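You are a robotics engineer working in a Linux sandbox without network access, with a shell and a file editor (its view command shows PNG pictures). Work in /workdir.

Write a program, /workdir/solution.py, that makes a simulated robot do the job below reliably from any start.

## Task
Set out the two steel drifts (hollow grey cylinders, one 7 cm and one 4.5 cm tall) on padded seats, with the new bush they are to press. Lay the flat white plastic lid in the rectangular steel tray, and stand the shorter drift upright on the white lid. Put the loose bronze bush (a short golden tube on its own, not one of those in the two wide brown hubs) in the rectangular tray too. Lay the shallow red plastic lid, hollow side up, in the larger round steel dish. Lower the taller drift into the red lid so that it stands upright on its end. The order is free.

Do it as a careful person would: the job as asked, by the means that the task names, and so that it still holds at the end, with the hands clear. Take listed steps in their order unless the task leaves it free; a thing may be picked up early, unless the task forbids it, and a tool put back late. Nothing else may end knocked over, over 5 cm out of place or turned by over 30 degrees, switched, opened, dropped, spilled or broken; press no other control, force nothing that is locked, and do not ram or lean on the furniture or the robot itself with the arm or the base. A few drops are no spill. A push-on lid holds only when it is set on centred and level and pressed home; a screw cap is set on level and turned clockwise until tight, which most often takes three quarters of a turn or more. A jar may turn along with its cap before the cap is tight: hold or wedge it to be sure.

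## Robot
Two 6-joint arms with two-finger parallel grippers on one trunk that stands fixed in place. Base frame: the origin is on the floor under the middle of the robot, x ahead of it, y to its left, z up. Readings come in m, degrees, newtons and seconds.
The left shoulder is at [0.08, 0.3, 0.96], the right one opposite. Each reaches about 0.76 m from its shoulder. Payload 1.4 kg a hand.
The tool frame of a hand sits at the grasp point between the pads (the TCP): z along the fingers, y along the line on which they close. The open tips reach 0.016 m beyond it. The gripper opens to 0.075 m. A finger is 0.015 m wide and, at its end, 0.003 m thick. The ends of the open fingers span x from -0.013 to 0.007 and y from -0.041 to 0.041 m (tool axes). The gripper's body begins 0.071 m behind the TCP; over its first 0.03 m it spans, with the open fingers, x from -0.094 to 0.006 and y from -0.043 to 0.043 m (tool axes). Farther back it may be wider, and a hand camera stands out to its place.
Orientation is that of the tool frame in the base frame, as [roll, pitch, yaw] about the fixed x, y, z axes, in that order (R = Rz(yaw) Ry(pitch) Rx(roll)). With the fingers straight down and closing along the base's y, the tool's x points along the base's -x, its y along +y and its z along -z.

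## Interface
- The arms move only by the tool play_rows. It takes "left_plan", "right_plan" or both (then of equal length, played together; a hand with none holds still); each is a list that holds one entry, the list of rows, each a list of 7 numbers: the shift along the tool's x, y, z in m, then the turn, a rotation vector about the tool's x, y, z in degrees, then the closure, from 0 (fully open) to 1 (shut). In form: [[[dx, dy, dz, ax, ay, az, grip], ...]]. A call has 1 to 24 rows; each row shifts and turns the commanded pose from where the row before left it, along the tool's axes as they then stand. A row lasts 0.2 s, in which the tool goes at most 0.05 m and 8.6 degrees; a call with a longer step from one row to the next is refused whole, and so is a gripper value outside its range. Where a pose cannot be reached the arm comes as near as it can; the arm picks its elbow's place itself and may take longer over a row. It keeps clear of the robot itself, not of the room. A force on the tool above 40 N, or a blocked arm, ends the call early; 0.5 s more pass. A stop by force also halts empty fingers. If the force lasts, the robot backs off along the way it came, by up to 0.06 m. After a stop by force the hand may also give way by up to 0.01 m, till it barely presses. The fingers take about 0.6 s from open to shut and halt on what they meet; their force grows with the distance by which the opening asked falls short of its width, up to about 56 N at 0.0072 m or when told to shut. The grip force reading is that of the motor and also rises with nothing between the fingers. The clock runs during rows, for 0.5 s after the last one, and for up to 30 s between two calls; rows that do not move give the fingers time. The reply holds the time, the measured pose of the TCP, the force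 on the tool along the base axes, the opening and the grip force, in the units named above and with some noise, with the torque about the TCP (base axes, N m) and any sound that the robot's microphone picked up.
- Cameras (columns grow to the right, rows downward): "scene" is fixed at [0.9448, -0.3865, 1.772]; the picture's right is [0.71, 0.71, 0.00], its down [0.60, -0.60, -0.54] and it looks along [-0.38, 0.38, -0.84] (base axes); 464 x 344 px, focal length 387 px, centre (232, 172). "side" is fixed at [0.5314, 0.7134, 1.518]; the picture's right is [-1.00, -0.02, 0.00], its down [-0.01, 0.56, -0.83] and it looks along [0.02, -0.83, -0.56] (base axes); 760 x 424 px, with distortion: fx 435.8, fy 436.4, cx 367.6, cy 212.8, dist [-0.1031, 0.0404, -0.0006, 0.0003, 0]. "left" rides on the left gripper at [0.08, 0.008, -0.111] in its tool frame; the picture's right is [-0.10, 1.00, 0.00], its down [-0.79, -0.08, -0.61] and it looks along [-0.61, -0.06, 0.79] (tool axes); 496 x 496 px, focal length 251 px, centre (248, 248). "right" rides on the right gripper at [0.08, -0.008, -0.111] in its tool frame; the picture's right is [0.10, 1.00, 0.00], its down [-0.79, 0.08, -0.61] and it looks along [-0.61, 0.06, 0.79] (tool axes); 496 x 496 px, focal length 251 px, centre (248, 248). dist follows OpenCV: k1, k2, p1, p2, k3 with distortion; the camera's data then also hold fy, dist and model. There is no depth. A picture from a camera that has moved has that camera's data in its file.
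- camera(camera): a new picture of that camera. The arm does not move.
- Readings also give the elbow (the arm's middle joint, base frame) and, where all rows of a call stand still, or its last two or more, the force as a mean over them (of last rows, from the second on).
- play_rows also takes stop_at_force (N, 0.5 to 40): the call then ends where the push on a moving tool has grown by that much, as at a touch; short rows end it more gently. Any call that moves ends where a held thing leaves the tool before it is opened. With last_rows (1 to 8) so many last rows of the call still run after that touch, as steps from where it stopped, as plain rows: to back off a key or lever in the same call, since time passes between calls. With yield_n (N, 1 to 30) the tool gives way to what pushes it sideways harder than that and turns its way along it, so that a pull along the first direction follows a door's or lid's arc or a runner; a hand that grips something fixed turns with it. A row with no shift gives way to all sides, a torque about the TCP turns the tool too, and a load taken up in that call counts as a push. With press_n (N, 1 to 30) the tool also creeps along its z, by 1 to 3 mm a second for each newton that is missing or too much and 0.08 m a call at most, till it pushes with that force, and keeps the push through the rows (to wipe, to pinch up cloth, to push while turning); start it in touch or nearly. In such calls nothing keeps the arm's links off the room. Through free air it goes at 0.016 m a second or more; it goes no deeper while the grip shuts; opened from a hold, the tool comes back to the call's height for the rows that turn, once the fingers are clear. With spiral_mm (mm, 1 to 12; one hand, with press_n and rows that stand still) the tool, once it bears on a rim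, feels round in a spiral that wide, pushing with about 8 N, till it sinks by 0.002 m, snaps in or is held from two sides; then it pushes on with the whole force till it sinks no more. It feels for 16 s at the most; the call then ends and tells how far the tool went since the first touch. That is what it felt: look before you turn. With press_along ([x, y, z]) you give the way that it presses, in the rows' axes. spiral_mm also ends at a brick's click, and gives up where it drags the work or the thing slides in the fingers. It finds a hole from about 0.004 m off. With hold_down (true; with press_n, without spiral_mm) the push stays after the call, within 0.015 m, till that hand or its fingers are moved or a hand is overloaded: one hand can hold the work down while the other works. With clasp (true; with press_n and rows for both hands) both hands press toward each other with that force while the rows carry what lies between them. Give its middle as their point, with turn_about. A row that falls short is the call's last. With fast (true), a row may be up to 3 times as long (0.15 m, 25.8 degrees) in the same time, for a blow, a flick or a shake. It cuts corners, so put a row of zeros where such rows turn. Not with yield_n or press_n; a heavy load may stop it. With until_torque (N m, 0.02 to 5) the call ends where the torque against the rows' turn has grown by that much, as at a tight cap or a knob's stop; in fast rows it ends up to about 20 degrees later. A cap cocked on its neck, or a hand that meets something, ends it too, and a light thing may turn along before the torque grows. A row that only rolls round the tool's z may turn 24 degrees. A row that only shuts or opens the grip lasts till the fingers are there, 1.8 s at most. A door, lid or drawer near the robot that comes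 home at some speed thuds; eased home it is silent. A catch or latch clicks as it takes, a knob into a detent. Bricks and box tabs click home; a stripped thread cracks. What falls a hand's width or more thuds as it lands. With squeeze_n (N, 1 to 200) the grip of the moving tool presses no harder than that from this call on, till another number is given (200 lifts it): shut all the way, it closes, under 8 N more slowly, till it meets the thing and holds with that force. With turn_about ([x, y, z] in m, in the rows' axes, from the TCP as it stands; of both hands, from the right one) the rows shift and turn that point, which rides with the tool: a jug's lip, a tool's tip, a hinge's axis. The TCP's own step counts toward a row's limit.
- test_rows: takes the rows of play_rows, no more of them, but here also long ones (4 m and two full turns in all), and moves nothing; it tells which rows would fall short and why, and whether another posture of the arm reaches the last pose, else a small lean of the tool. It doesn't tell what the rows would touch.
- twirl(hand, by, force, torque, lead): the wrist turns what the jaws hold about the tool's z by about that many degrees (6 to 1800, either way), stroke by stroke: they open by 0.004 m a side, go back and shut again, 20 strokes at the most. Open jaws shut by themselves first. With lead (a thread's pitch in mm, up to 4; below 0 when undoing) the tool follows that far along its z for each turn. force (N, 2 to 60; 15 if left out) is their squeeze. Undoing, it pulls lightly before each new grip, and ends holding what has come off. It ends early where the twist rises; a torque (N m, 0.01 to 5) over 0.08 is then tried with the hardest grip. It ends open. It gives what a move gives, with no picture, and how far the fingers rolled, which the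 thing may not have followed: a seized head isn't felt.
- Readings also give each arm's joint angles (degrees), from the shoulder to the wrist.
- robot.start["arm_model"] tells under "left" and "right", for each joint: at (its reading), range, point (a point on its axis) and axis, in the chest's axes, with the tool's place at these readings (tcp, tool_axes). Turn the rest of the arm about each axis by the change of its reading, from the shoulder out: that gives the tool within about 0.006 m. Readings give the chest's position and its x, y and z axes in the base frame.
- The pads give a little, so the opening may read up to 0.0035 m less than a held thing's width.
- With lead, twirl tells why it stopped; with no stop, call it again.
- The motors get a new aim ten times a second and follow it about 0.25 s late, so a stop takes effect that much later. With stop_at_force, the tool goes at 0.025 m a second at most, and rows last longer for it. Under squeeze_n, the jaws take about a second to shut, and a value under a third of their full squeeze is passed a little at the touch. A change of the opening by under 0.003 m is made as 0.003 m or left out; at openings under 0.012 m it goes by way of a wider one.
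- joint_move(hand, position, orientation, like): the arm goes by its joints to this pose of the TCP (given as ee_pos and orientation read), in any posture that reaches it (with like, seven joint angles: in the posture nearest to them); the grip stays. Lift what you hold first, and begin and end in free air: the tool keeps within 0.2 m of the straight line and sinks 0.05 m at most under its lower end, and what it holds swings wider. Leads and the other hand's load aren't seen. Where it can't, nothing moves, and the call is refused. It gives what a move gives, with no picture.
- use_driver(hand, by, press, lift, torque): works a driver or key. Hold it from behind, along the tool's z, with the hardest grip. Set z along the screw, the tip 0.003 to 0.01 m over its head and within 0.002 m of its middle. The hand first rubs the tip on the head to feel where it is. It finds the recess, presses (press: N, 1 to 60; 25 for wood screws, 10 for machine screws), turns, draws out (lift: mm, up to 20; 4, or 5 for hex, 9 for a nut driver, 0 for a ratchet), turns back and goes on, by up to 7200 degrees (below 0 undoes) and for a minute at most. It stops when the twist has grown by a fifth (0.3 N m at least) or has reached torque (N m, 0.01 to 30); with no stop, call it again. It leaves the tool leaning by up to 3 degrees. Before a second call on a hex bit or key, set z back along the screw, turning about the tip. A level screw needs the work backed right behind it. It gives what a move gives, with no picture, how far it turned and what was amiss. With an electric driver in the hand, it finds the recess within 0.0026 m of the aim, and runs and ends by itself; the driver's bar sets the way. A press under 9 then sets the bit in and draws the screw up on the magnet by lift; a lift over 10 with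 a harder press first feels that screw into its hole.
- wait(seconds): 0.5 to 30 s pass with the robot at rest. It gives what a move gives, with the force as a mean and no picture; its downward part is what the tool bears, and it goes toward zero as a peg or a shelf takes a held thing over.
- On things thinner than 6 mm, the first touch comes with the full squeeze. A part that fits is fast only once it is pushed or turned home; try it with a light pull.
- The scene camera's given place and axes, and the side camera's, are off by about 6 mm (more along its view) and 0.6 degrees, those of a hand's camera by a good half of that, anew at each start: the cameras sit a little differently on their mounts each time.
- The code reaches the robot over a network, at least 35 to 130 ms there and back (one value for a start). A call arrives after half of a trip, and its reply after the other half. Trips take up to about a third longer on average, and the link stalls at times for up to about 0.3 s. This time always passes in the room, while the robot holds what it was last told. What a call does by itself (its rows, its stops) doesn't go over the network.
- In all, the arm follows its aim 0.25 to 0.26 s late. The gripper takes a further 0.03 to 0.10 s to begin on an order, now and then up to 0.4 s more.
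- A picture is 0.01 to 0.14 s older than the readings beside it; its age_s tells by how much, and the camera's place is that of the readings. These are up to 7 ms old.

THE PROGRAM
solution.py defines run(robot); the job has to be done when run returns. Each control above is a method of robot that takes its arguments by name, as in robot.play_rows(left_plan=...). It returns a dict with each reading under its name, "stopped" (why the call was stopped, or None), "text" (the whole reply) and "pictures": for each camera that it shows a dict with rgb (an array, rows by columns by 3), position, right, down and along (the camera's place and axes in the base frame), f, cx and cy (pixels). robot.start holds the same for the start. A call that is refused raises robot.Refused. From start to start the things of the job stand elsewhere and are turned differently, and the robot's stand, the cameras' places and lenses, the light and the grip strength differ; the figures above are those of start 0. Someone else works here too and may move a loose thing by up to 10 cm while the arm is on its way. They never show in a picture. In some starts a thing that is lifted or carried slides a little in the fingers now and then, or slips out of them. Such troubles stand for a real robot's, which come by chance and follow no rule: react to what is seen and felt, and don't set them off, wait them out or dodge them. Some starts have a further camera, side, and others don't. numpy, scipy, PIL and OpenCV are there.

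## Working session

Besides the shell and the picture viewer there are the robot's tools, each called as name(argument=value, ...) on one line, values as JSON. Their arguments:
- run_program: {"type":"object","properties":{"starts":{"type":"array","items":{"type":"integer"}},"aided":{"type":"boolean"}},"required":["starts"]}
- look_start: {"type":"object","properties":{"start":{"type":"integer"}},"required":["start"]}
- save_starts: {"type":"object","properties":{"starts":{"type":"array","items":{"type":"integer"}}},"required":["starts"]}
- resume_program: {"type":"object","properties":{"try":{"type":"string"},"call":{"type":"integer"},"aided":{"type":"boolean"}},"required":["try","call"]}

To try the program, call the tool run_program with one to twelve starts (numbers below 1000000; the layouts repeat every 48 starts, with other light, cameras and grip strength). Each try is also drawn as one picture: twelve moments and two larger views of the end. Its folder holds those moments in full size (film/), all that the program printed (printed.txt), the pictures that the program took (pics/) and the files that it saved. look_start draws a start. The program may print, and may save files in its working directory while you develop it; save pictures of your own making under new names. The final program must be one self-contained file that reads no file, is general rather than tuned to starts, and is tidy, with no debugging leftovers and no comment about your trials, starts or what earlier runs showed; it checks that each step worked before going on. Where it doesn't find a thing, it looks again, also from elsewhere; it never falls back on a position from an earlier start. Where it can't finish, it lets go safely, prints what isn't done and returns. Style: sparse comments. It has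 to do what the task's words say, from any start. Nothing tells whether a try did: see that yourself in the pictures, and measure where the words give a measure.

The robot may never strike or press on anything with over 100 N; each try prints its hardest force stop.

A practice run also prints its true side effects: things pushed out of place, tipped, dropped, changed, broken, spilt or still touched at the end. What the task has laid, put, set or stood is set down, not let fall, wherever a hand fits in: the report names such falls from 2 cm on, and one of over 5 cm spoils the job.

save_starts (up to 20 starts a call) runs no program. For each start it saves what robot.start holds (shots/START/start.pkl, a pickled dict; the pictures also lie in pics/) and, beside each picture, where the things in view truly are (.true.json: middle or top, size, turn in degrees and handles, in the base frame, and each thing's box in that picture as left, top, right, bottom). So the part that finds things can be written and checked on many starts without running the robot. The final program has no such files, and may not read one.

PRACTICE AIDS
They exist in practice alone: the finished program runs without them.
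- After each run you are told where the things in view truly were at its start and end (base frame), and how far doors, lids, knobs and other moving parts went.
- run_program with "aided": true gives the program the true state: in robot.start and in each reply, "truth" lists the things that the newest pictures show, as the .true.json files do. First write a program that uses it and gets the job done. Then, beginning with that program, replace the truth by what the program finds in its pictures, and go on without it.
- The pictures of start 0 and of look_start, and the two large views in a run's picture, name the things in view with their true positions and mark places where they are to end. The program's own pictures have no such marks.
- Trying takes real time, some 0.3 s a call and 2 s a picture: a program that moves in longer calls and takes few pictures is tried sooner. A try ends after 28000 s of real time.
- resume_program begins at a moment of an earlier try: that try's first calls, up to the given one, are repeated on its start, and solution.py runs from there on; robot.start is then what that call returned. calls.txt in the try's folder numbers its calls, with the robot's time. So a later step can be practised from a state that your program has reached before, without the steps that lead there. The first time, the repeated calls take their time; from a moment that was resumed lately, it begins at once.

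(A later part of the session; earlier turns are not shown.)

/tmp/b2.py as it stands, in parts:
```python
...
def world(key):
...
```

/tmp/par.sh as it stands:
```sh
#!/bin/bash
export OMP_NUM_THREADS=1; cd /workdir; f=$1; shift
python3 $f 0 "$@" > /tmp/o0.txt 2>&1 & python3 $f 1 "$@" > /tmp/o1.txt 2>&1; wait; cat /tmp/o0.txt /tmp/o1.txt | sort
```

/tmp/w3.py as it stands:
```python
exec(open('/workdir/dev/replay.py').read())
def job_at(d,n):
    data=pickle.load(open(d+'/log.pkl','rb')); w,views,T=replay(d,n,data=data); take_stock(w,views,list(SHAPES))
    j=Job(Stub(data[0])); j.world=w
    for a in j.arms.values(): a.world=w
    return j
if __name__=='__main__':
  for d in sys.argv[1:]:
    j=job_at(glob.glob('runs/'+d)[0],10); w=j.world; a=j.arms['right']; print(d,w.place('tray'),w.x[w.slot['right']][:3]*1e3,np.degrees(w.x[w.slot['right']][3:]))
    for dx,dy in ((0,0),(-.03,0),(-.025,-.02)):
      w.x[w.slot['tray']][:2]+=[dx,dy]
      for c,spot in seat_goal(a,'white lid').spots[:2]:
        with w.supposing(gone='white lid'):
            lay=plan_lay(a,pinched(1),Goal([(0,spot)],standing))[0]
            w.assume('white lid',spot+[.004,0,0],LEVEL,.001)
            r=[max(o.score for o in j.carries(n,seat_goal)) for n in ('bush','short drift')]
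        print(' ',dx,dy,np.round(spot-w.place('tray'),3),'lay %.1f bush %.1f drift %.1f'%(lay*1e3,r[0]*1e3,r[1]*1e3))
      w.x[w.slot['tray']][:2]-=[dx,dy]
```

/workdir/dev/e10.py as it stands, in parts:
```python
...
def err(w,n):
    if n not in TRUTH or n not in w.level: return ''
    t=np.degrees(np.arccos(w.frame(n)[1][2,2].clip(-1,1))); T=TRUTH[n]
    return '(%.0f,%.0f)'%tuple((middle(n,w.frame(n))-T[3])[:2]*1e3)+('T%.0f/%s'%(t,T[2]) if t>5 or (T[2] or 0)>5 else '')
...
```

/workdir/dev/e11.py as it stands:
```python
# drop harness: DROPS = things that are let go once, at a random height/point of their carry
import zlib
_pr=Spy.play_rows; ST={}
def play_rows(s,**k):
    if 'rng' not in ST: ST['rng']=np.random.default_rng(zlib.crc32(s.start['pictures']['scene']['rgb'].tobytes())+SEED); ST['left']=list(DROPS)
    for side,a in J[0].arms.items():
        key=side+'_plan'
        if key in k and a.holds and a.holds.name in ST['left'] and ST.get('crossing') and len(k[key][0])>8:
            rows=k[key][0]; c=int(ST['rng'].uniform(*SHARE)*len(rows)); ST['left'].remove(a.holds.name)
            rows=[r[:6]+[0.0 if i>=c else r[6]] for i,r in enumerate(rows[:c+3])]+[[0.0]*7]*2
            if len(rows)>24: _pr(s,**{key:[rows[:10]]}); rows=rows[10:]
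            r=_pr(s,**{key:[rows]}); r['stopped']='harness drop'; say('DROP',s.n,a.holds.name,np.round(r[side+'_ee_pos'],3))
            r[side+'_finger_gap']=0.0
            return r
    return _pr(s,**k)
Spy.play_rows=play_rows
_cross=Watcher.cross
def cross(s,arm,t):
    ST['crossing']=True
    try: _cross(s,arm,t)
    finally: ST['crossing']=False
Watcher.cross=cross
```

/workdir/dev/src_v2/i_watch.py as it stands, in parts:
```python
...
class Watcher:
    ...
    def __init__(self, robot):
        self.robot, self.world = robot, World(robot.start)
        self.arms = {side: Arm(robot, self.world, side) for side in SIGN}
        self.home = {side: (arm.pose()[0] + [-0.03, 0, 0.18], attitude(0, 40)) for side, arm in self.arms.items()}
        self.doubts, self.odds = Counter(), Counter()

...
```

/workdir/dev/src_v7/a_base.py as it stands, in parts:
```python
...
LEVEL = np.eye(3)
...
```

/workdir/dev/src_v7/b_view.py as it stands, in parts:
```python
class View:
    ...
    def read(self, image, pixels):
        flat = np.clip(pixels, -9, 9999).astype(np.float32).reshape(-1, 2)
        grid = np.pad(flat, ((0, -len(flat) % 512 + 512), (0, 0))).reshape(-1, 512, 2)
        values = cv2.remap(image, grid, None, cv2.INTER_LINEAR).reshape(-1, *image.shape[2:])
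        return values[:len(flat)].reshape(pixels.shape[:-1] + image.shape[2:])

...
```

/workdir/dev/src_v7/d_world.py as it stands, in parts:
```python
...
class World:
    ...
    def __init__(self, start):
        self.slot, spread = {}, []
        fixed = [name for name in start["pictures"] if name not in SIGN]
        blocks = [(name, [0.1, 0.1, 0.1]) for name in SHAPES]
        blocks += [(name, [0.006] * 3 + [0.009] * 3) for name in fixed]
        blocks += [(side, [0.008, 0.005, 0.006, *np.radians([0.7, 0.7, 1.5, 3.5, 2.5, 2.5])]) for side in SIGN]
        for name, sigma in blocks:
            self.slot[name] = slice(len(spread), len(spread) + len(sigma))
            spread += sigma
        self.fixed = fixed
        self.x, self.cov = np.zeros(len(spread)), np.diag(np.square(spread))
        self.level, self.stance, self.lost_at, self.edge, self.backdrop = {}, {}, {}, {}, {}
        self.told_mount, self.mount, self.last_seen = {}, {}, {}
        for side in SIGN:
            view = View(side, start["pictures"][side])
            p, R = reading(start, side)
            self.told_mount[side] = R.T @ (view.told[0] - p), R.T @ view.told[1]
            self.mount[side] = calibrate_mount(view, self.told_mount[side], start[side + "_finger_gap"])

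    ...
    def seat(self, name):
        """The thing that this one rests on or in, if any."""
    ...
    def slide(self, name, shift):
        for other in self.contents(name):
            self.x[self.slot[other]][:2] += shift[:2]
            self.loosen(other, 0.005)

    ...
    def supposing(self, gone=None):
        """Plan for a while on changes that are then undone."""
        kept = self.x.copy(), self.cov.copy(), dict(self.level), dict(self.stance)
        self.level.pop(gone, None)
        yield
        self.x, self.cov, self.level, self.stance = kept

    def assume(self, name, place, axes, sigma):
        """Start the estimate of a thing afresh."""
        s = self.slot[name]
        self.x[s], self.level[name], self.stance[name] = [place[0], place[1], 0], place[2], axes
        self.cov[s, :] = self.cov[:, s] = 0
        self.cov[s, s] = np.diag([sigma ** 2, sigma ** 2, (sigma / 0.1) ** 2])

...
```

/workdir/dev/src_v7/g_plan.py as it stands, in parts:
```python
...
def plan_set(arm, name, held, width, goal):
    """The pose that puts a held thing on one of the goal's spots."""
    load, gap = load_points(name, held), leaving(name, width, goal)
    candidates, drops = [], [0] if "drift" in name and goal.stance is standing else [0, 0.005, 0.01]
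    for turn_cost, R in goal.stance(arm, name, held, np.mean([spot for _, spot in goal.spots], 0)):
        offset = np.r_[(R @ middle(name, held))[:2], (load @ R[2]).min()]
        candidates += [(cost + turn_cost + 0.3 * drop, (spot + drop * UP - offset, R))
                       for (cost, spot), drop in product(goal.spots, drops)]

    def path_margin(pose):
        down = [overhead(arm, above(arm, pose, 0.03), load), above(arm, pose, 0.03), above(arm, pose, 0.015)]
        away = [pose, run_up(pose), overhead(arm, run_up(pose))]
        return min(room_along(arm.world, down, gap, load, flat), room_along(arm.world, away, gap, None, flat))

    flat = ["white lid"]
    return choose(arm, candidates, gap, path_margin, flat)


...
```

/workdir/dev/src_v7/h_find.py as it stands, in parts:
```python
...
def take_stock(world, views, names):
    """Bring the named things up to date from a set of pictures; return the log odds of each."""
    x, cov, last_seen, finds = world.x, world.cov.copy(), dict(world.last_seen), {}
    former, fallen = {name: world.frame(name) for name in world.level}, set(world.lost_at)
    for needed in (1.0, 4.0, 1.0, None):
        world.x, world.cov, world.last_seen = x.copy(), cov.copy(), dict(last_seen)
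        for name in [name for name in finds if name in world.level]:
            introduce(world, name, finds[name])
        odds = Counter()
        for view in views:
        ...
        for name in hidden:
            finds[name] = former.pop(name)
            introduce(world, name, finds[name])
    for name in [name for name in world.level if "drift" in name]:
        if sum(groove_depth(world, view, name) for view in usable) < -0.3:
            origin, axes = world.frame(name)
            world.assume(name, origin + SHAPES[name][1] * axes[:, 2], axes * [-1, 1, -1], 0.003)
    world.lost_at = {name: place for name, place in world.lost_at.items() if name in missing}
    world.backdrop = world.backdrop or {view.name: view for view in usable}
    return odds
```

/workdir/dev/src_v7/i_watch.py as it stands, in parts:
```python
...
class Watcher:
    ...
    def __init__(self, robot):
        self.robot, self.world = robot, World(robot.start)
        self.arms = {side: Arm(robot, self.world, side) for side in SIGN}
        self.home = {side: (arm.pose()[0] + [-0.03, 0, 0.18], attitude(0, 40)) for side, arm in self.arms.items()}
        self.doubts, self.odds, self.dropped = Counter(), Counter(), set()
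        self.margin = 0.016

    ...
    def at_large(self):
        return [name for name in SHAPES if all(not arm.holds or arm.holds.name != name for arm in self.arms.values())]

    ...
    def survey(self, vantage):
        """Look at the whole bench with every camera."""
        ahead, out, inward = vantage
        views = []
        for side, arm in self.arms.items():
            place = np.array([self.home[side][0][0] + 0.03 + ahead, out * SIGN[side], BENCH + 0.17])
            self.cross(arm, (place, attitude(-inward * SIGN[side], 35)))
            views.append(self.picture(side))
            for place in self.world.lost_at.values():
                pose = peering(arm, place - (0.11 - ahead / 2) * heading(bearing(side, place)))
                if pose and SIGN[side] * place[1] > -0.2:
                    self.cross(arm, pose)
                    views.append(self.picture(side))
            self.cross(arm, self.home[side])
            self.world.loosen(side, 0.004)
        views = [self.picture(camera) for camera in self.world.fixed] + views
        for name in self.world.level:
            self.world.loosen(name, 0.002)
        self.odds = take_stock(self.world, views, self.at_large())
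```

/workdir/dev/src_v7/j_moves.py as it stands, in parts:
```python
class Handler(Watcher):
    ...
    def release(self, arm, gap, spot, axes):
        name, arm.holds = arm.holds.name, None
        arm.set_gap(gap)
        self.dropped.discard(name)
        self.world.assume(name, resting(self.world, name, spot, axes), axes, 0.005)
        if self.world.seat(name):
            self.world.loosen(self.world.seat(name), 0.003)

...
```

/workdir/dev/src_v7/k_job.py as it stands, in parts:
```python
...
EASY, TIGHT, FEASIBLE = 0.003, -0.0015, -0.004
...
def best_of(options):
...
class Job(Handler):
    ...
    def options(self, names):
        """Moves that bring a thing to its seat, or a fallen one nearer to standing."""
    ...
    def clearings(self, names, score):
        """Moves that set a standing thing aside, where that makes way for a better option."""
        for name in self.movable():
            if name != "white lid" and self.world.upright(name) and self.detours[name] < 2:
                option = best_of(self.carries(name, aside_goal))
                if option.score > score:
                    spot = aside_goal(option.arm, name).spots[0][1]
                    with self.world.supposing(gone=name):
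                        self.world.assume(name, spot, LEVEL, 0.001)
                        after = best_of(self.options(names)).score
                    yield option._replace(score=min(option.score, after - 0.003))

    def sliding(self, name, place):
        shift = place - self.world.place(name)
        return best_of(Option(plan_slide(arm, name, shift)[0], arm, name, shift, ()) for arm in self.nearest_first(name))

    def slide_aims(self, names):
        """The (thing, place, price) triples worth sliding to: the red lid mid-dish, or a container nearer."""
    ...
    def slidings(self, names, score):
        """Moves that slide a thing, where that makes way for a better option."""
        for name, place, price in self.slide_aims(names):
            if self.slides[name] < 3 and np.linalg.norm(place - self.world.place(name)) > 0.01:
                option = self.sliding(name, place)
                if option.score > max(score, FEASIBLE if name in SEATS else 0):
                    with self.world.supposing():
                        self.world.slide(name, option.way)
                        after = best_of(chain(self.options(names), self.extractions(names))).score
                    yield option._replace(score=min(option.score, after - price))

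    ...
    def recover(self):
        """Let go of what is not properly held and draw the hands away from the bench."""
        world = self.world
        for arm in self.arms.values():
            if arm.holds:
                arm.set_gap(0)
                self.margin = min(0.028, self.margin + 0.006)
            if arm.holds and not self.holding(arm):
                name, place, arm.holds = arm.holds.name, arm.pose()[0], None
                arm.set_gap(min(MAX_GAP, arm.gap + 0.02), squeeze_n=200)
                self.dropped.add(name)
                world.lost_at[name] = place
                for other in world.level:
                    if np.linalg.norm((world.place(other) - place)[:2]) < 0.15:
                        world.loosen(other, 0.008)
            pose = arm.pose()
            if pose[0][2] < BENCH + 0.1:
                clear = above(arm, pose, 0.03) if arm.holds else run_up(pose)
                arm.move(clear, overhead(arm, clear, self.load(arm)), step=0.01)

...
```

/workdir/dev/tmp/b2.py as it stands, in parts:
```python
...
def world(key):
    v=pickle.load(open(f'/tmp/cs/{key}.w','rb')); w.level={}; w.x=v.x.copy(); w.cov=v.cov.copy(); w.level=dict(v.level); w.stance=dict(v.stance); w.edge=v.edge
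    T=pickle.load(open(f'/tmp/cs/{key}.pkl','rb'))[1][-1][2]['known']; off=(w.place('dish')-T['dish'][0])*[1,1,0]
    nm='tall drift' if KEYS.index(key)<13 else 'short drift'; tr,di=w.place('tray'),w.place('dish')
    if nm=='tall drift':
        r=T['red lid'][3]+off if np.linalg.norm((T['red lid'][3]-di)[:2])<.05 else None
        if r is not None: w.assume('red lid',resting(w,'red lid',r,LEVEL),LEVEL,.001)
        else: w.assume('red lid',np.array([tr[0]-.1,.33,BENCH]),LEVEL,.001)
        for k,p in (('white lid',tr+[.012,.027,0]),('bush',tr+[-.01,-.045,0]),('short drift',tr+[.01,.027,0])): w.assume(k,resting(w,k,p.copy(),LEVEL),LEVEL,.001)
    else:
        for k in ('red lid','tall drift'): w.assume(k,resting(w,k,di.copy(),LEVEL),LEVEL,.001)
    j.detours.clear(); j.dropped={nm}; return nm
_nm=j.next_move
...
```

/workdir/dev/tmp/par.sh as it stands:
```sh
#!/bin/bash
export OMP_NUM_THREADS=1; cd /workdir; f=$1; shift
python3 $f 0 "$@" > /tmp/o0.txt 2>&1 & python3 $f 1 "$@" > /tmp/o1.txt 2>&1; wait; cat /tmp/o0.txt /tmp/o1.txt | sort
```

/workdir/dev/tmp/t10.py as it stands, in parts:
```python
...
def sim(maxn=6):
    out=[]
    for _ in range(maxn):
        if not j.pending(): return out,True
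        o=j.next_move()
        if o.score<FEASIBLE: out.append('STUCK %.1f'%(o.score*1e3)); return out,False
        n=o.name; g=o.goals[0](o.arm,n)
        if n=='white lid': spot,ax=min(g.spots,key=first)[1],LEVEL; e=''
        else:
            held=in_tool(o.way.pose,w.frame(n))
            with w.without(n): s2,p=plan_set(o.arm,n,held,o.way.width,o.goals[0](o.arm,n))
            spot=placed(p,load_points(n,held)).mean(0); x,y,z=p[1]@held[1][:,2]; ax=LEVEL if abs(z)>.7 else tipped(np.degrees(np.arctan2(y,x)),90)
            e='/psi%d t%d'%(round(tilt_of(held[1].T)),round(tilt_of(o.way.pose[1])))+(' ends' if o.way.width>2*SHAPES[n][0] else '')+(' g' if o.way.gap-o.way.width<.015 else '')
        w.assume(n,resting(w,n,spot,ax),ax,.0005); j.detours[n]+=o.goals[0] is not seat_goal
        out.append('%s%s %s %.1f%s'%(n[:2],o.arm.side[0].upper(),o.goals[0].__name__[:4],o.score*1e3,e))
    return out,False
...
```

```bash
cd /workdir; python3 - <<'E'
import re
def sub(f,a,b):
    s=open(f).read(); assert s.count(a)==1,(f,a,s.count(a)); open(f,'w').write(s.replace(a,b))
sub('src/i_watch.py','self.doubts, self.odds, self.dropped = Counter(), Counter(), set()','self.doubts, self.odds = Counter(), Counter()')
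sub('src/i_watch.py','''        self.odds = take_stock(self.world, views, self.at_large())
''','''        self.odds = take_stock(self.world, views, self.at_large())
        self.world.dropped -= {name for name in self.world.level if not self.world.seat(name)}
''')
sub('src/j_moves.py','self.dropped.discard(name)','self.world.dropped.discard(name)')
s=open('src/k_job.py').read().replace('                self.dropped.add(name)','                world.dropped.add(name)').replace('self.dropped','self.world.dropped'); open('src/k_job.py','w').write(s)
sub('src/k_job.py','''                        self.world.assume(name, spot, LEVEL, 0.001)
''','''                        self.world.assume(name, spot, LEVEL, 0.001)
                        self.world.dropped.discard(name)
''')
sub('src/d_world.py','self.level, self.stance, self.lost_at, self.edge, self.backdrop = {}, {}, {}, {}, {}','self.level, self.stance, self.lost_at, self.edge, self.backdrop, self.dropped = {}, {}, {}, {}, {}, set()')
sub('src/d_world.py','dict(self.level), dict(self.stance)\n','dict(self.level), dict(self.stance), set(self.dropped)\n')
sub('src/d_world.py','self.x, self.cov, self.level, self.stance = kept','self.x, self.cov, self.level, self.stance, self.dropped = kept')
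sub('src/g_plan.py','''    candidates, drops = [], [0] if "drift" in name and goal.stance is standing else [0, 0.005, 0.01]
''','''    in_touch = goal.stance is standing and ("drift" in name or name in arm.world.dropped)
    candidates, drops = [], [0] if in_touch else [0, 0.005, 0.01]
''')
E
grep -n "self.odds" src/*.py dev/e10.py
sed -i 's/j\.dropped/j.world.dropped/g' /tmp/b2.py /tmp/t11.py; sed -i "s/^    if o.goals: j.world.dropped.discard(o.name)/    pass/" /tmp/t11.py
sed -i "s/        w.assume(n,resting(w,n,spot,ax),ax,.0005); j.detours/        w.dropped.discard(n); w.assume(n,resting(w,n,spot,ax),ax,.0005); j.detours/" /tmp/t10.py; cat /tmp/b2.py; cat dev/mk.sh; head -3 /tmp/syn.py; grep -n "OPTION\|DROP\|SETBACK\|surv" runs/037_start316/out.txt | head -40
```

```text
src/i_watch.py:22:        self.doubts, self.odds = Counter(), Counter()
src/i_watch.py:119:        self.odds = take_stock(self.world, views, self.at_large())
# planning benchmark on the worlds found by b1
exec(open('/tmp/t10.py').read().split("if __name__")[0])
KEYS='021_23_225 021_25_307 021_27_279 021_29_261 025_35_200 026_0_213 026_12_198 026_14_197 026_2_211 026_36_210 026_6_129 026_8_195 026_9_169 021_23_123 021_27_125 021_29_140 026_12_127 026_14_125 026_20_127 026_36_141 026_8_125'.split()
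def world(key):
    v=pickle.load(open(f'/tmp/cs/{key}.w','rb')); w.level={}; w.x=v.x.copy(); w.cov=v.cov.copy(); w.level=dict(v.level); w.stance=dict(v.stance); w.edge=v.edge
    T=pickle.load(open(f'/tmp/cs/{key}.pkl','rb'))[1][-1][2]['known']; off=(w.place('dish')-T['dish'][0])*[1,1,0]
    nm='tall drift' if KEYS.index(key)<13 else 'short drift'; tr,di=w.place('tray'),w.place('dish')
    if nm=='tall drift':
        r=T['red lid'][3]+off if np.linalg.norm((T['red lid'][3]-di)[:2])<.05 else None
        if r is not None: w.assume('red lid',resting(w,'red lid',r,LEVEL),LEVEL,.001)
        else: w.assume('red lid',np.array([tr[0]-.1,.33,BENCH]),LEVEL,.001)
        for k,p in (('white lid',tr+[.012,.027,0]),('bush',tr+[-.01,-.045,0]),('short drift',tr+[.01,.027,0])): w.assume(k,resting(w,k,p.copy(),LEVEL),LEVEL,.001)
    else:
        for k in ('red lid','tall drift'): w.assume(k,resting(w,k,di.copy(),LEVEL),LEVEL,.001)
    j.detours.clear(); j.world.dropped={nm}; return nm
_nm=j.next_move
def nm_():
    o=_nm(); o.goals and j.world.dropped.discard(o.name); return o
j.next_move=nm_
if sys.argv[0].endswith('b2.py'):
  for key in (sys.argv[2:] or KEYS)[int(sys.argv[1])::2]:
    t0=time.time(); nm=world(key); f=w.frame(nm); c=middle(nm,f); a=f[1][:,2]; s='%s %s az%d t%d'%(nm[:2],np.round(c-w.place(('tray','dish')[nm[0]=='t']),3)[:2],np.degrees(np.arctan2(a[1],a[0])),np.degrees(np.arccos(a[2].clip(-1,1)))); x=w.place('tray')[0]
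    out,ok=sim(); print(key,'OK ' if ok else 'BAD','%.2f'%x,s,' | '.join(out),'%.0fs'%(time.time()-t0),flush=True)
#!/bin/bash
cd /workdir
cat src/[a-k]_*.py dev/tr.py dev/xl.py "$@" > solution.py
exec(open('/workdir/dev/load.py').read())
np.set_printoptions(precision=3,suppress=True,linewidth=200)
st=start(0); w=World(st); A={s:Arm(Stub(st),w,s) for s in SIGN}
2:#10 OPTION white lid right seat_goal 0.0114 None
17:#65 OPTION bush right seat_goal 0.0080 [ 0.58  -0.187  0.922] az20 t55 0.0550 0.0280
24:#79 SETBACK the right hand was stopped (stopped in row 5 (right hand): the held thing left the tool; the commanded pose is now the measured one)
26:#91 OPTION bush right seat_goal 0.0037 [ 0.632 -0.125  0.92 ] az-5 t40 0.0470 0.0200
38:#126 OPTION short drift right seat_goal 0.0105 [ 0.557 -0.125  0.936] az19 t61 0.0750 0.0360
51:#162 OPTION red lid left seat_goal 0.0069 [0.633 0.215 0.918] az-8 t49 0.0750 0.0680
57:DROP 179 red lid [0.697 0.052 0.997]
58:#179 SETBACK the left hand was stopped (harness drop)
60:#192 OPTION tall drift left seat_goal 0.0095 [0.556 0.027 0.957] az-29 t61 0.0750 0.0320
```

```bash
cd /workdir; python3 - <<'E'
def sub(f,a,b):
    s=open(f).read(); assert s.count(a)==1,(f,a,s.count(a)); open(f,'w').write(s.replace(a,b))
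sub('src/i_watch.py','self.doubts, self.odds = Counter(), Counter()\n        self.margin = 0.016','self.doubts, self.margin = Counter(), 0.016')
sub('src/i_watch.py','self.odds = take_stock(','take_stock(')
E
grep -n "odds" dev/e10.py dev/xl.py dev/replay.py dev/tr.py; cat dev/e10.py | head -40
cat > /tmp/x1.py <<'E'
exec(open('/tmp/w3.py').read().split("if __name__")[0])
j=job_at('runs/037_start316',192); w=j.world; w.dropped={'red lid'}
print({n:np.round(w.place(n),3) for n in w.level})
for o in j.options(['red lid']): print('opt',o.arm.side,round(o.score*1e3,1))
for o in j.clearings(['red lid'],-1): print('clear',o.name,o.arm.side,round(o.score*1e3,1))
for name,place,price in j.slide_aims(['red lid']):
    o=j.sliding(name,place); 
    with w.supposing():
        w.slide(name,place-w.place(name)); a=best_of(j.options(['red lid'])).score; b=max(j.sliding(n,p).score for n,p,_ in list(j.slide_aims(['red lid']))[:2])
    print(name,np.round(place-w.place(name),3),round(o.score*1e3,1),'after',round(a*1e3,1),'lidslide after',round(b*1e3,1))
E
python3 /tmp/x1.py
```

```text
dev/e10.py:16:    say('SURVEY',s.robot.n,' '.join('%s%.0f%s'%(k[:2],s.odds[k],err(w,k)) for k in w.level),'missing',[(k,TRUTH[k][3].tolist(),TRUTH[k][2]) for k in SHAPES if k not in w.level and k in TRUTH])
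import builtins
def err(w,n):
    if n not in TRUTH or n not in w.level: return ''
    t=np.degrees(np.arccos(w.frame(n)[1][2,2].clip(-1,1))); T=TRUTH[n]
    return '(%.0f,%.0f)'%tuple((middle(n,w.frame(n))-T[3])[:2]*1e3)+('T%.0f/%s'%(t,T[2]) if t>5 or (T[2] or 0)>5 else '')
_watch=Watcher.watch
def watch(s,arm):
    o=_watch(s,arm); LOG[-1][2]['solo']=1; w=s.world; x=''
    if arm.holds and arm.holds.name in FRESH:
        n=arm.holds.name; p,R=arm.pose(); c=(TRUTH[n][3]-p)-R@(arm.holds.frame[0]+arm.holds.frame[1][:,2]*SHAPES[n][1]/2); x='held off %s tilt %s'%(np.round(c*1e3),TRUTH[n][2])
    say('   see',s.robot.n,' '.join('%s%.1f%s'%(k[:2],v,err(w,k)) for k,v in o.items()),'d',np.round((arm.pose()[0]-arm.read()[0])*1e3),x); return o
Watcher.watch=watch
_survey=Watcher.survey
def survey(s,v):
    _survey(s,v); w=s.world
    say('SURVEY',s.robot.n,' '.join('%s%.0f%s'%(k[:2],s.odds[k],err(w,k)) for k in w.level),'missing',[(k,TRUTH[k][3].tolist(),TRUTH[k][2]) for k in SHAPES if k not in w.level and k in TRUTH])
Watcher.survey=survey
def run(robot):
    r=Spy(robot); j=Job(r); J.append(j)
    try: j.work()
    finally: r.dump()
    print('pending',j.pending())
{'tray': array([ 0.73 , -0.185,  0.9  ]), 'dish': array([0.717, 0.037, 0.9  ]), 'tall drift': array([0.562, 0.024, 0.9  ]), 'white lid': array([ 0.751, -0.153,  0.904]), 'bush': array([ 0.73 , -0.233,  0.918]), 'short drift': array([ 0.744, -0.15 ,  0.909]), 'red lid': array([0.702, 0.062, 0.914])}
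opt left -1000.0
opt right -1000.0
clear tall drift left -1003.0
red lid [ 0.015 -0.025  0.   ] -4.5 after 0.5 lidslide after -4.0
red lid [ 0.008 -0.014  0.   ] -4.0 after -0.7 lidslide after -2.2
tray [-0.03  -0.005  0.   ] 9.7 after -1000.0 lidslide after -4.0
tray [-0.03  0.    0.  ] 9.7 after -1000.0 lidslide after -4.0
dish [-0.028  0.011  0.   ] 4.0 after -1000.0 lidslide after -0.2
dish [-0.03  0.    0.  ] 4.2 after -1000.0 lidslide after -0.3
tray [-0.069 -0.012  0.   ] 9.7 after -1000.0 lidslide after -4.0
tray [-0.07  0.    0.  ] 9.7 after -1000.0 lidslide after -4.0
dish [-0.065  0.026  0.   ] 4.0 after -1.3 lidslide after 1.6
dish [-0.07  0.    0.  ] -4.5 after -0.7 lidslide after 3.2
```

```bash
cd /workdir; python3 - <<'E'
def sub(f,a,b):
    s=open(f).read(); assert s.count(a)==1,(f,a,s.count(a)); open(f,'w').write(s.replace(a,b))
sub('src/k_job.py','yield option._replace(score=min(option.score, after - price))','yield option._replace(score=min(option.score, after - 0.001, max(FEASIBLE, after - price)))')
sub('src/h_find.py','''    world.backdrop = world.backdrop or {view.name: view for view in usable}
    return odds''','''    world.backdrop = world.backdrop or {view.name: view for view in usable}''')
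sub('src/h_find.py','"""Bring the named things up to date from a set of pictures; return the log odds of each."""','"""Bring the named things up to date from a set of pictures."""')
sub('dev/e10.py',"'%s%.0f%s'%(k[:2],s.odds[k],err(w,k)) for k in w.level","'%s%s'%(k[:2],err(w,k)) for k in w.level")
E
grep -n "=take_stock\|= take_stock" /tmp/*.py dev/*.py; tail -3 src/h_find.py | cat -A | tail -3
(/tmp/par.sh /tmp/t9.py "range(48)" | cut -c1-170 | grep -c OK; grep -h "BAD\|SLIDE" /tmp/o0.txt /tmp/o1.txt | cut -c1-250) 
```

```text
/tmp/b1.py:20:    odds=take_stock(w,views,list(SHAPES)); ref=np.median([(middle(k,w.frame(k))-TT[k][3])[:2] for k in w.level],0); s=''
/tmp/i_watch.py:101:        self.odds = take_stock(self.world, views, [name for name in SHAPES if name not in held])
/tmp/t4.py:11:    odds=take_stock(w,views,list(SHAPES))
/tmp/t5.py:8:    odds=take_stock(w,views,list(SHAPES)); print({k:round(v) for k,v in odds.items()},T[nm][3],T[nm][2],middle(nm,w.frame(nm)) if nm in w.level else None)
/tmp/t7.py:15:        odds=take_stock(w,views,list(SHAPES)); ref=np.median([(middle(k,w.frame(k))-TT[k][3])[:2] for k in w.level],0); s=''
/tmp/v9.py:8:    odds=take_stock(w,views,list(SHAPES))
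/tmp/w2.py:7:    o=take_stock(w,views,list(SHAPES)); print(side,DOUBT_BURDENED,{k:(round(o[k],1),np.round(w.place(k),3).tolist(),w.seat(k)) for k in ('white lid','short drift') if k in w.level},[(round(f[0],1),f[1][:2]) for f in getattr(w,'finds',[])[:3]])
dev/solution_v4_tidy.py:1585:        self.odds = take_stock(self.world, views, self.at_large())
            world.assume(name, origin + SHAPES[name][1] * axes[:, 2], axes * [-1, 1, -1], 0.003)$
    world.lost_at = {name: place for name, place in world.lost_at.items() if name in missing}$
    world.backdrop = world.backdrop or {view.name: view for view in usable}$
0
24 [ 0.73 -0.08] whR 8.4 | reL 5.3/49 | taL 9.6/61 | shR 1.6/64 | SLIDE trayr [-0.029 -0.009] 3.8 | buR 5.8/55 29s
30 [ 0.73 -0.08] whR 8.4 | reL 5.2/49 | taL 9.6/55 | shR 1.6/64 | SLIDE trayr [-0.029 -0.009] 3.8 | buR 5.8/55 29s
 9 [ 0.73 -0.08] whR 8.4 | reL 9.5/49 | taL 9.7/58 | shR 1.6/64 | SLIDE trayr [-0.029 -0.009] 3.8 | buR 5.8/55 30s
45 [ 0.73 -0.08] whR 8.4 | reL 8.9/49 | taL 9.6/61 | shR 1.6/64 | SLIDE trayr [-0.029 -0.009] 3.8 | buR 5.8/55 32s
```

```bash
cd /workdir; cat /tmp/o0.txt /tmp/o1.txt | wc -l; grep -c STUCK /tmp/o0.txt /tmp/o1.txt; /tmp/par.sh /tmp/t11.py "range(24)" "red lid" | cut -c1-220; dev/mk.sh dev/e10.py dev/e11.py /tmp/p.py; cat /tmp/p.py
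```

```text
48
/tmp/o0.txt:0
/tmp/o1.txt:0
 0 OK  [ 0.73 -0.18] [-0.012 -0.014]  SLIDE dishl [-0.07  0.  ] -3.9 | reR seat 0.1/psi52 t52 g | BACK 8.5 9s
 1 OK  [ 0.73 -0.18] [-0.029 -0.002]  SLIDE dishl [-0.028  0.011] -4.0 | SLIDE red lidl [0.016 0.001] -0.7 | reL seat 1.3/psi52 t52 g 17s
 2 OK  [ 0.68 -0.13] [-0.001  0.019]  SLIDE red lidl [ 0.001 -0.011] 2.9 | reL seat 3.9/psi49 t49 g 8s
 3 OK  [ 0.68 -0.13] [0.016 0.01 ]  reL seat 3.1/psi52 t52 g 0s
 4 OK  [ 0.68 -0.13] [ 0.021 -0.008]  reL seat 10.7/psi55 t55 g 0s
 5 OK  [ 0.68 -0.18] [ 0.009 -0.026]  SLIDE red lidl [-0.005  0.014] 0.6 | reL seat 1.6/psi55 t55 g 9s
 6 OK  [ 0.73 -0.13] [-0.02  -0.005]  SLIDE dishl [-0.067  0.021] -0.9 | reL seat 3.1/psi40 t40 g | BACK 8.6 8s
 7 OK  [ 0.58 -0.13] [-0.02 -0.02]  reR seat 2.5/psi40 t40 g 1s
 8 OK  [ 0.68 -0.03] [-0.014  0.026]  SLIDE red lidl [ 0.014 -0.026] 5.3 | reL seat 11.7/psi43 t43 g 2s
 9 OK  [ 0.73 -0.08] [ 0.013 -0.014]  reL seat 5.6/psi55 t55 g 0s
10 OK  [ 0.68 -0.13] [ 0.017 -0.005]  reL seat 10.1/psi55 t55 g 0s
11 OK  [ 0.68 -0.08] [0.016 0.016]  reL seat 3.7/psi52 t52 g 0s
12 OK  [ 0.73 -0.13] [-0.     0.029]  SLIDE red lidl [ 0.    -0.016] -2.0 | SLIDE dishl [-0.067  0.021] -0.3 | reL seat 3.7/psi43 t43 g | BACK 8.6 15s
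13 OK  [ 0.73 -0.13] [ 0.018 -0.021]  SLIDE dishl [-0.066  0.023] 4.4 | reL seat 8.4/psi55 t55 g | BACK 8.6 8s
14 OK  [ 0.68 -0.13] [ 0.01  -0.018]  reL seat 7.0/psi55 t55 g 0s
15 OK  [ 0.68 -0.03] [-0.01  -0.025]  SLIDE red lidl [0.01  0.025] 5.1 | reL seat 11.7/psi43 t43 g 2s
16 OK  [ 0.73 -0.18] [-0.02  -0.009]  SLIDE dishl [-0.03  0.  ] -3.5 | SLIDE red lidl [0.011 0.005] -1.1 | reL seat -0.1/psi55 t55 g 23s
17 OK  [ 0.73 -0.13] [ 0.01  -0.014]  reL seat 3.9/psi58 t58 g 0s
18 OK  [ 0.68 -0.13] [-0.021  0.015]  reL seat 1.5/psi43 t43 g 1s
19 OK  [ 0.73 -0.18] [-0.025  0.014]  SLIDE dishl [-0.065  0.025] -1.7 | reL seat 2.3/psi40 t40 g | BACK 8.3 9s
20 OK  [ 0.68 -0.18] [-0.004  0.022]  SLIDE red lidl [ 0.002 -0.012] 3.9 | reL seat 4.9/psi46 t46 g 3s
21 OK  [ 0.73 -0.18] [ 0.005 -0.024]  SLIDE red lidl [-0.003  0.013] -0.8 | reL seat 0.2/psi58 t58 g 9s
22 OK  [ 0.68 -0.13] [-0.012  0.013]  reL seat 3.2/psi46 t46 g 0s
23 OK  [ 0.68 -0.13] [-0.008 -0.023]  SLIDE red lidl [0.005 0.013] 2.5 | reL seat 3.5/psi49 t49 g 10s
DROPS=['red lid']; SHARE=(0.45,0.95); SEED=1
```

run_program(starts=[316,319], aided=true)

```text
start 316: the program ran to its end; ended at 483 s after 298 calls; force stops 0; side effects: red lid was let fall 5 cm into its place; picture: runs/038_start316/film.png
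truly, at the start (base frame, m): tub lid middle [0.578, -0.276, 0.902], turned -10.0 degrees; steel parts tray top [0.73, -0.18, 0.902], turned -90.0 degrees; bush drift middle [0.564, -0.118, 0.922], turned -172.0 degrees; spare bronze bush middle [0.59, -0.18, 0.91], turned -90.0 degrees; red lid middle [0.64, 0.218, 0.906], turned -116.0 degrees; dish top [0.717, 0.043, 0.914], turned 173.0 degrees; bush drift middle [0.56, 0.031, 0.935], turned -140.0 degrees; red lid top [0.64, 0.218, 0.904], turned -116.0 degrees; steel parts tray middle [0.73, -0.18, 0.928], turned -90.0 degrees; hex key middle [0.704, -0.534, 0.902], turned -175.0 degrees; steel parts dish middle [0.717, 0.043, 0.921], turned 173.0 degrees
truly, at the end (base frame, m): tub lid middle [0.75, -0.145, 0.906], turned -25.0 degrees; steel parts tray top [0.73, -0.18, 0.902], turned -90.0 degrees; bush drift middle [0.733, -0.144, 0.931], turned 180.0 degrees; spare bronze bush middle [0.727, -0.215, 0.914], turned -111.0 degrees; red lid middle [0.695, 0.05, 0.92], turned -122.0 degrees; dish top [0.691, 0.055, 0.914], turned 163.0 degrees; bush drift middle [0.694, 0.051, 0.953], turned -156.0 degrees; red lid top [0.695, 0.05, 0.918], turned -122.0 degrees; steel parts tray middle [0.73, -0.18, 0.928], turned -90.0 degrees; steel parts dish middle [0.691, 0.055, 0.921], turned 163.0 degrees; hex key middle [0.704, -0.534, 0.902], turned -175.0 degrees
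truly, parts that move: pliers handle turns from 0 (shut) to 24 (open) degrees: -0 at the start, -0 to -0 on the way, -0 at the end; test key slides from 0 (shut) to 2 (open) mm: -0 at the start, -0 to -0 on the way, -0 at the end; tester on key slides from 0 (shut) to 2 (open) mm: -0 at the start, -0 to -0 on the way, -0 at the end; bath heat key slides from 0 (shut) to 2 (open) mm: -0 at the start, -0 to -0 on the way, -0 at the end; bath start key slides from 0 (shut) to 2 (open) mm: -0 at the start, -0 to -0 on the way, -0 at the end
Setback: the left hand was stopped (harness drop).
pending []

start 319: the program ran to its end; ended at 866 s after 468 calls; force stops 0; side effects: red lid was let fall 4 cm into its place; picture: runs/038_start319/film.png
truly, at the start (base frame, m): tub lid middle [0.584, -0.238, 0.902], turned -103.0 degrees; steel parts tray top [0.73, -0.13, 0.902], turned -90.0 degrees; bush drift middle [0.606, -0.078, 0.922], turned -134.0 degrees; spare bronze bush middle [0.59, -0.13, 0.91], turned -90.0 degrees; red lid middle [0.609, 0.218, 0.906], turned -83.0 degrees; dish top [0.73, 0.09, 0.914], turned -90.0 degrees; bush drift middle [0.603, 0.026, 0.935], turned 15.0 degrees; red lid top [0.609, 0.218, 0.904], turned -83.0 degrees; hex key middle [0.704, -0.484, 0.902], turned -175.0 degrees; steel parts tray middle [0.73, -0.13, 0.928], turned -90.0 degrees; steel parts dish middle [0.73, 0.09, 0.921], turned -90.0 degrees
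truly, at the end (base frame, m): tub lid middle [0.756, -0.102, 0.906], turned -89.0 degrees; steel parts tray top [0.739, -0.129, 0.902], turned -95.0 degrees; bush drift middle [0.745, -0.102, 0.931], turned 42.0 degrees; spare bronze bush middle [0.733, -0.171, 0.914], turned -129.0 degrees; red lid middle [0.724, 0.098, 0.92], turned -85.0 degrees; dish top [0.714, 0.103, 0.914], turned -86.0 degrees; bush drift middle [0.726, 0.1, 0.953], turned -92.0 degrees; red lid top [0.724, 0.098, 0.918], turned -85.0 degrees; hex key middle [0.704, -0.484, 0.902], turned -175.0 degrees; steel parts dish middle [0.714, 0.103, 0.921], turned -86.0 degrees; steel parts tray middle [0.739, -0.129, 0.928], turned -95.0 degrees
truly, parts that move: pliers handle turns from 0 (shut) to 24 (open) degrees: -0 at the start, -0 to -0 on the way, -0 at the end; test key slides from 0 (shut) to 2 (open) mm: -0 at the start, -0 to -0 on the way, -0 at the end; tester on key slides from 0 (shut) to 2 (open) mm: -0 at the start, -0 to -0 on the way, -0 at the end; bath heat key slides from 0 (shut) to 2 (open) mm: -0 at the start, -0 to -0 on the way, -0 at the end
Setback: the right hand was stopped (stopped in row 6 (right hand): the held thing left the tool; the commanded pose is now the measured one).
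Setback: the left hand was stopped (harness drop).
Setback: the left hand was stopped (stopped in row 6 (left hand): the held thing left the tool; the commanded pose is now the measured one).
Setback: the right hand was stopped (stopped in row 13 (right hand): the held thing left the tool; the commanded pose is now the measured one).
pending []
```

```bash
cd /workdir; for r in 316 319; do echo == $r; grep -n "OPTION\|DROP\|SETBACK\|plan red\|SURVEY" runs/038_start$r/out.txt | cut -c1-190 | tail -32; done
```

```text
== 316
1:SURVEY 10 tr(-0,-7) di(-3,-5) re(-1,-3) wh(-1,-4) bu(-2,-4) sh(-2,-5) ta(-1,-5) missing []
2:#10 OPTION white lid right seat_goal 0.0114 None
16:SURVEY 59 tr(-4,-7) di(-3,-5) re(-2,-4) bu(-4,-5) sh(-3,-5) ta(-3,-5) wh(-5,-4) missing []
17:#59 OPTION bush right seat_goal 0.0098 [ 0.579 -0.187  0.922] az20 t55 0.0550 0.0280
28:SURVEY 97 tr(-2,-8) di(-3,-6) re(-2,-5) sh(-3,-6) ta(-2,-6) wh(-3,-4) bu(-4,-5) missing []
29:#97 OPTION short drift right seat_goal 0.0102 [ 0.555 -0.126  0.936] az19 t61 0.0750 0.0360
41:SURVEY 134 tr(-1,-8) di(-2,-6) re(-2,-5) ta(-2,-6) wh(-4,-5) bu(-5,-5) sh(-3,-5) missing []
42:#134 OPTION red lid left seat_goal 0.0069 [0.632 0.214 0.918] az-9 t49 0.0750 0.0680
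47:#150 plan red lid seat_goal 0.0065 [0.709 0.039 0.945] az-22 t62
48:DROP 152 red lid [0.701 0.05  0.99 ]
49:#152 SETBACK the left hand was stopped (harness drop)
50:SURVEY 165 tr(-0,-7) di(-2,-6) ta(-1,-7) wh(-3,-3) bu(-6,-6) sh(-4,-4) re(-3,-5) missing []
51:#165 OPTION dish left () -0.0040 [-0.0649  0.0261  0.    ]
55:SURVEY 189 tr(-0,-8) di(-2,-5) ta(-2,-7) wh(-3,-2) bu(-5,-5) sh(-4,-5) re(-4,-5) missing []
56:#189 OPTION red lid left seat_goal 0.0016 [0.644 0.081 0.933] az-37 t43 0.0750 0.0680
61:#212 plan red lid seat_goal 0.0110 [0.658 0.063 0.941] az-22 t50
63:#214 plan red lid seat_goal 0.0110 [0.658 0.062 0.941] az-22 t50
68:SURVEY 233 tr(-1,-7) di(-1,-5) ta(-2,-7) wh(-2,-1) bu(-5,-5) sh(-3,-5) re(-2,-5) missing []
69:#233 OPTION tall drift left seat_goal 0.0099 [0.554 0.025 0.959] az-13 t52 0.0750 0.0320
81:SURVEY 277 tr(-2,-7) di(-1,-5) wh(-2,-2) bu(-5,-4) sh(-5,-4) re(-3,-6) ta(-2,-7) missing []
85:SURVEY 298 tr(-1,-7) di(-0,-4) wh(-2,-1) bu(-6,-5) sh(-4,-4) re(-2,-6) ta(-1,-6) missing []
== 319
2:#10 OPTION white lid right seat_goal 0.0114 None
16:SURVEY 62 tr(-0,10) di(2,9) re(0,10) bu(-0,8) sh(0,8) ta(0,8) wh(2,7) missing []
17:#62 OPTION bush right seat_goal 0.0036 [ 0.583 -0.126  0.922] az35 t55 0.0550 0.0280
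29:SURVEY 102 tr(2,9) di(2,9) re(1,10) sh(1,8) ta(1,8) wh(4,7) bu(1,8) missing []
30:#102 OPTION short drift right seat_goal 0.0051 [ 0.601 -0.072  0.936] az23 t61 0.0750 0.0360
37:#125 SETBACK the right hand was stopped (stopped in row 6 (right hand): the held thing left the tool; the commanded pose is now the measured one)
38:SURVEY 140 tr(1,10) di(2,9) re(1,9) ta(1,8) wh(4,8) bu(-0,8) sh(-3,10)T90/90 missing []
39:#140 OPTION red lid left seat_goal 0.0054 [0.603 0.227 0.918] az-8 t49 0.0750 0.0680
44:#157 plan red lid seat_goal 0.0063 [0.715 0.1   0.947] az-9 t62
45:DROP 158 red lid [0.705 0.1   0.986]
46:#158 SETBACK the left hand was stopped (harness drop)
47:SURVEY 171 tr(2,9) di(1,8) ta(3,8) wh(5,8) bu(-0,10) sh(-0,10)T90/90 re(-1,9) missing []
48:#171 OPTION dish left () -0.0040 [-0.0287  0.0087  0.    ]
52:SURVEY 198 tr(3,10) di(2,8) ta(2,9) wh(5,8) bu(-0,10) sh(-0,9)T90/90 re(-1,9) missing []
53:#198 OPTION red lid left seat_goal 0.0002 [0.681 0.12  0.932] az-16 t49 0.0750 0.0680
58:#217 plan red lid seat_goal 0.0080 [0.706 0.11  0.939] az-16 t58
60:#219 plan red lid seat_goal 0.0080 [0.706 0.112 0.939] az-16 t58
65:SURVEY 240 tr(1,9) di(3,9) ta(1,9) wh(4,9) bu(-0,9) sh(1,9)T90/90 re(0,8) missing []
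66:#240 OPTION tall drift left seat_goal 0.0094 [0.598 0.037 0.956] az-26 t64 0.0750 0.0320
73:#258 SETBACK the left hand was stopped (stopped in row 6 (left hand): the held thing left the tool; the commanded pose is now the measured one)
74:SURVEY 272 tr(2,11) di(2,10) wh(4,8) bu(-2,10) sh(-3,10)T90/90 re(0,8) ta(-1,9)T90/90 missing []
75:#272 OPTION short drift right turning_goal 0.0006 [ 0.64  -0.046  0.925] az49 t45 0.0450 0.0360
82:#287 SETBACK the right hand was stopped (stopped in row 13 (right hand): the held thing left the tool; the commanded pose is now the measured one)
83:SURVEY 302 tr(1,11) di(1,10) wh(3,8) bu(-3,8) re(-0,9) ta(-0,9)T90/90 sh(0,8) missing []
84:#302 OPTION short drift right seat_goal 0.0023 [ 0.626 -0.116  0.935] az2 t64 0.0750 0.0360
96:SURVEY 341 tr(2,11) di(1,10) wh(2,8) bu(-1,8) re(0,9) ta(-0,9)T90/90 sh(1,9) missing []
97:#341 OPTION tall drift left lying_goal 0.0057 [0.648 0.017 0.917] az-25 t52 0.0523 0.0320
109:SURVEY 385 tr(2,11) di(3,8) wh(4,7) bu(-1,8) re(-1,7) sh(0,9) ta(0,6)T90/90 missing []
110:#385 OPTION tall drift left turning_goal 0.0024 [0.574 0.302 0.92 ] az-2 t35 0.0750 0.0320
121:SURVEY 423 tr(1,11) di(2,8) wh(4,8) bu(-2,8) re(-1,7) sh(-0,9) ta(-1,6)T90/90 missing []
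122:#423 OPTION tall drift left seat_goal 0.0051 [0.578 0.284 0.927] az46 t30 0.0460 0.0320
134:SURVEY 468 tr(1,10) di(1,8) wh(3,9) bu(-2,8) re(-2,8) sh(-1,8) ta(0,7) missing []
```

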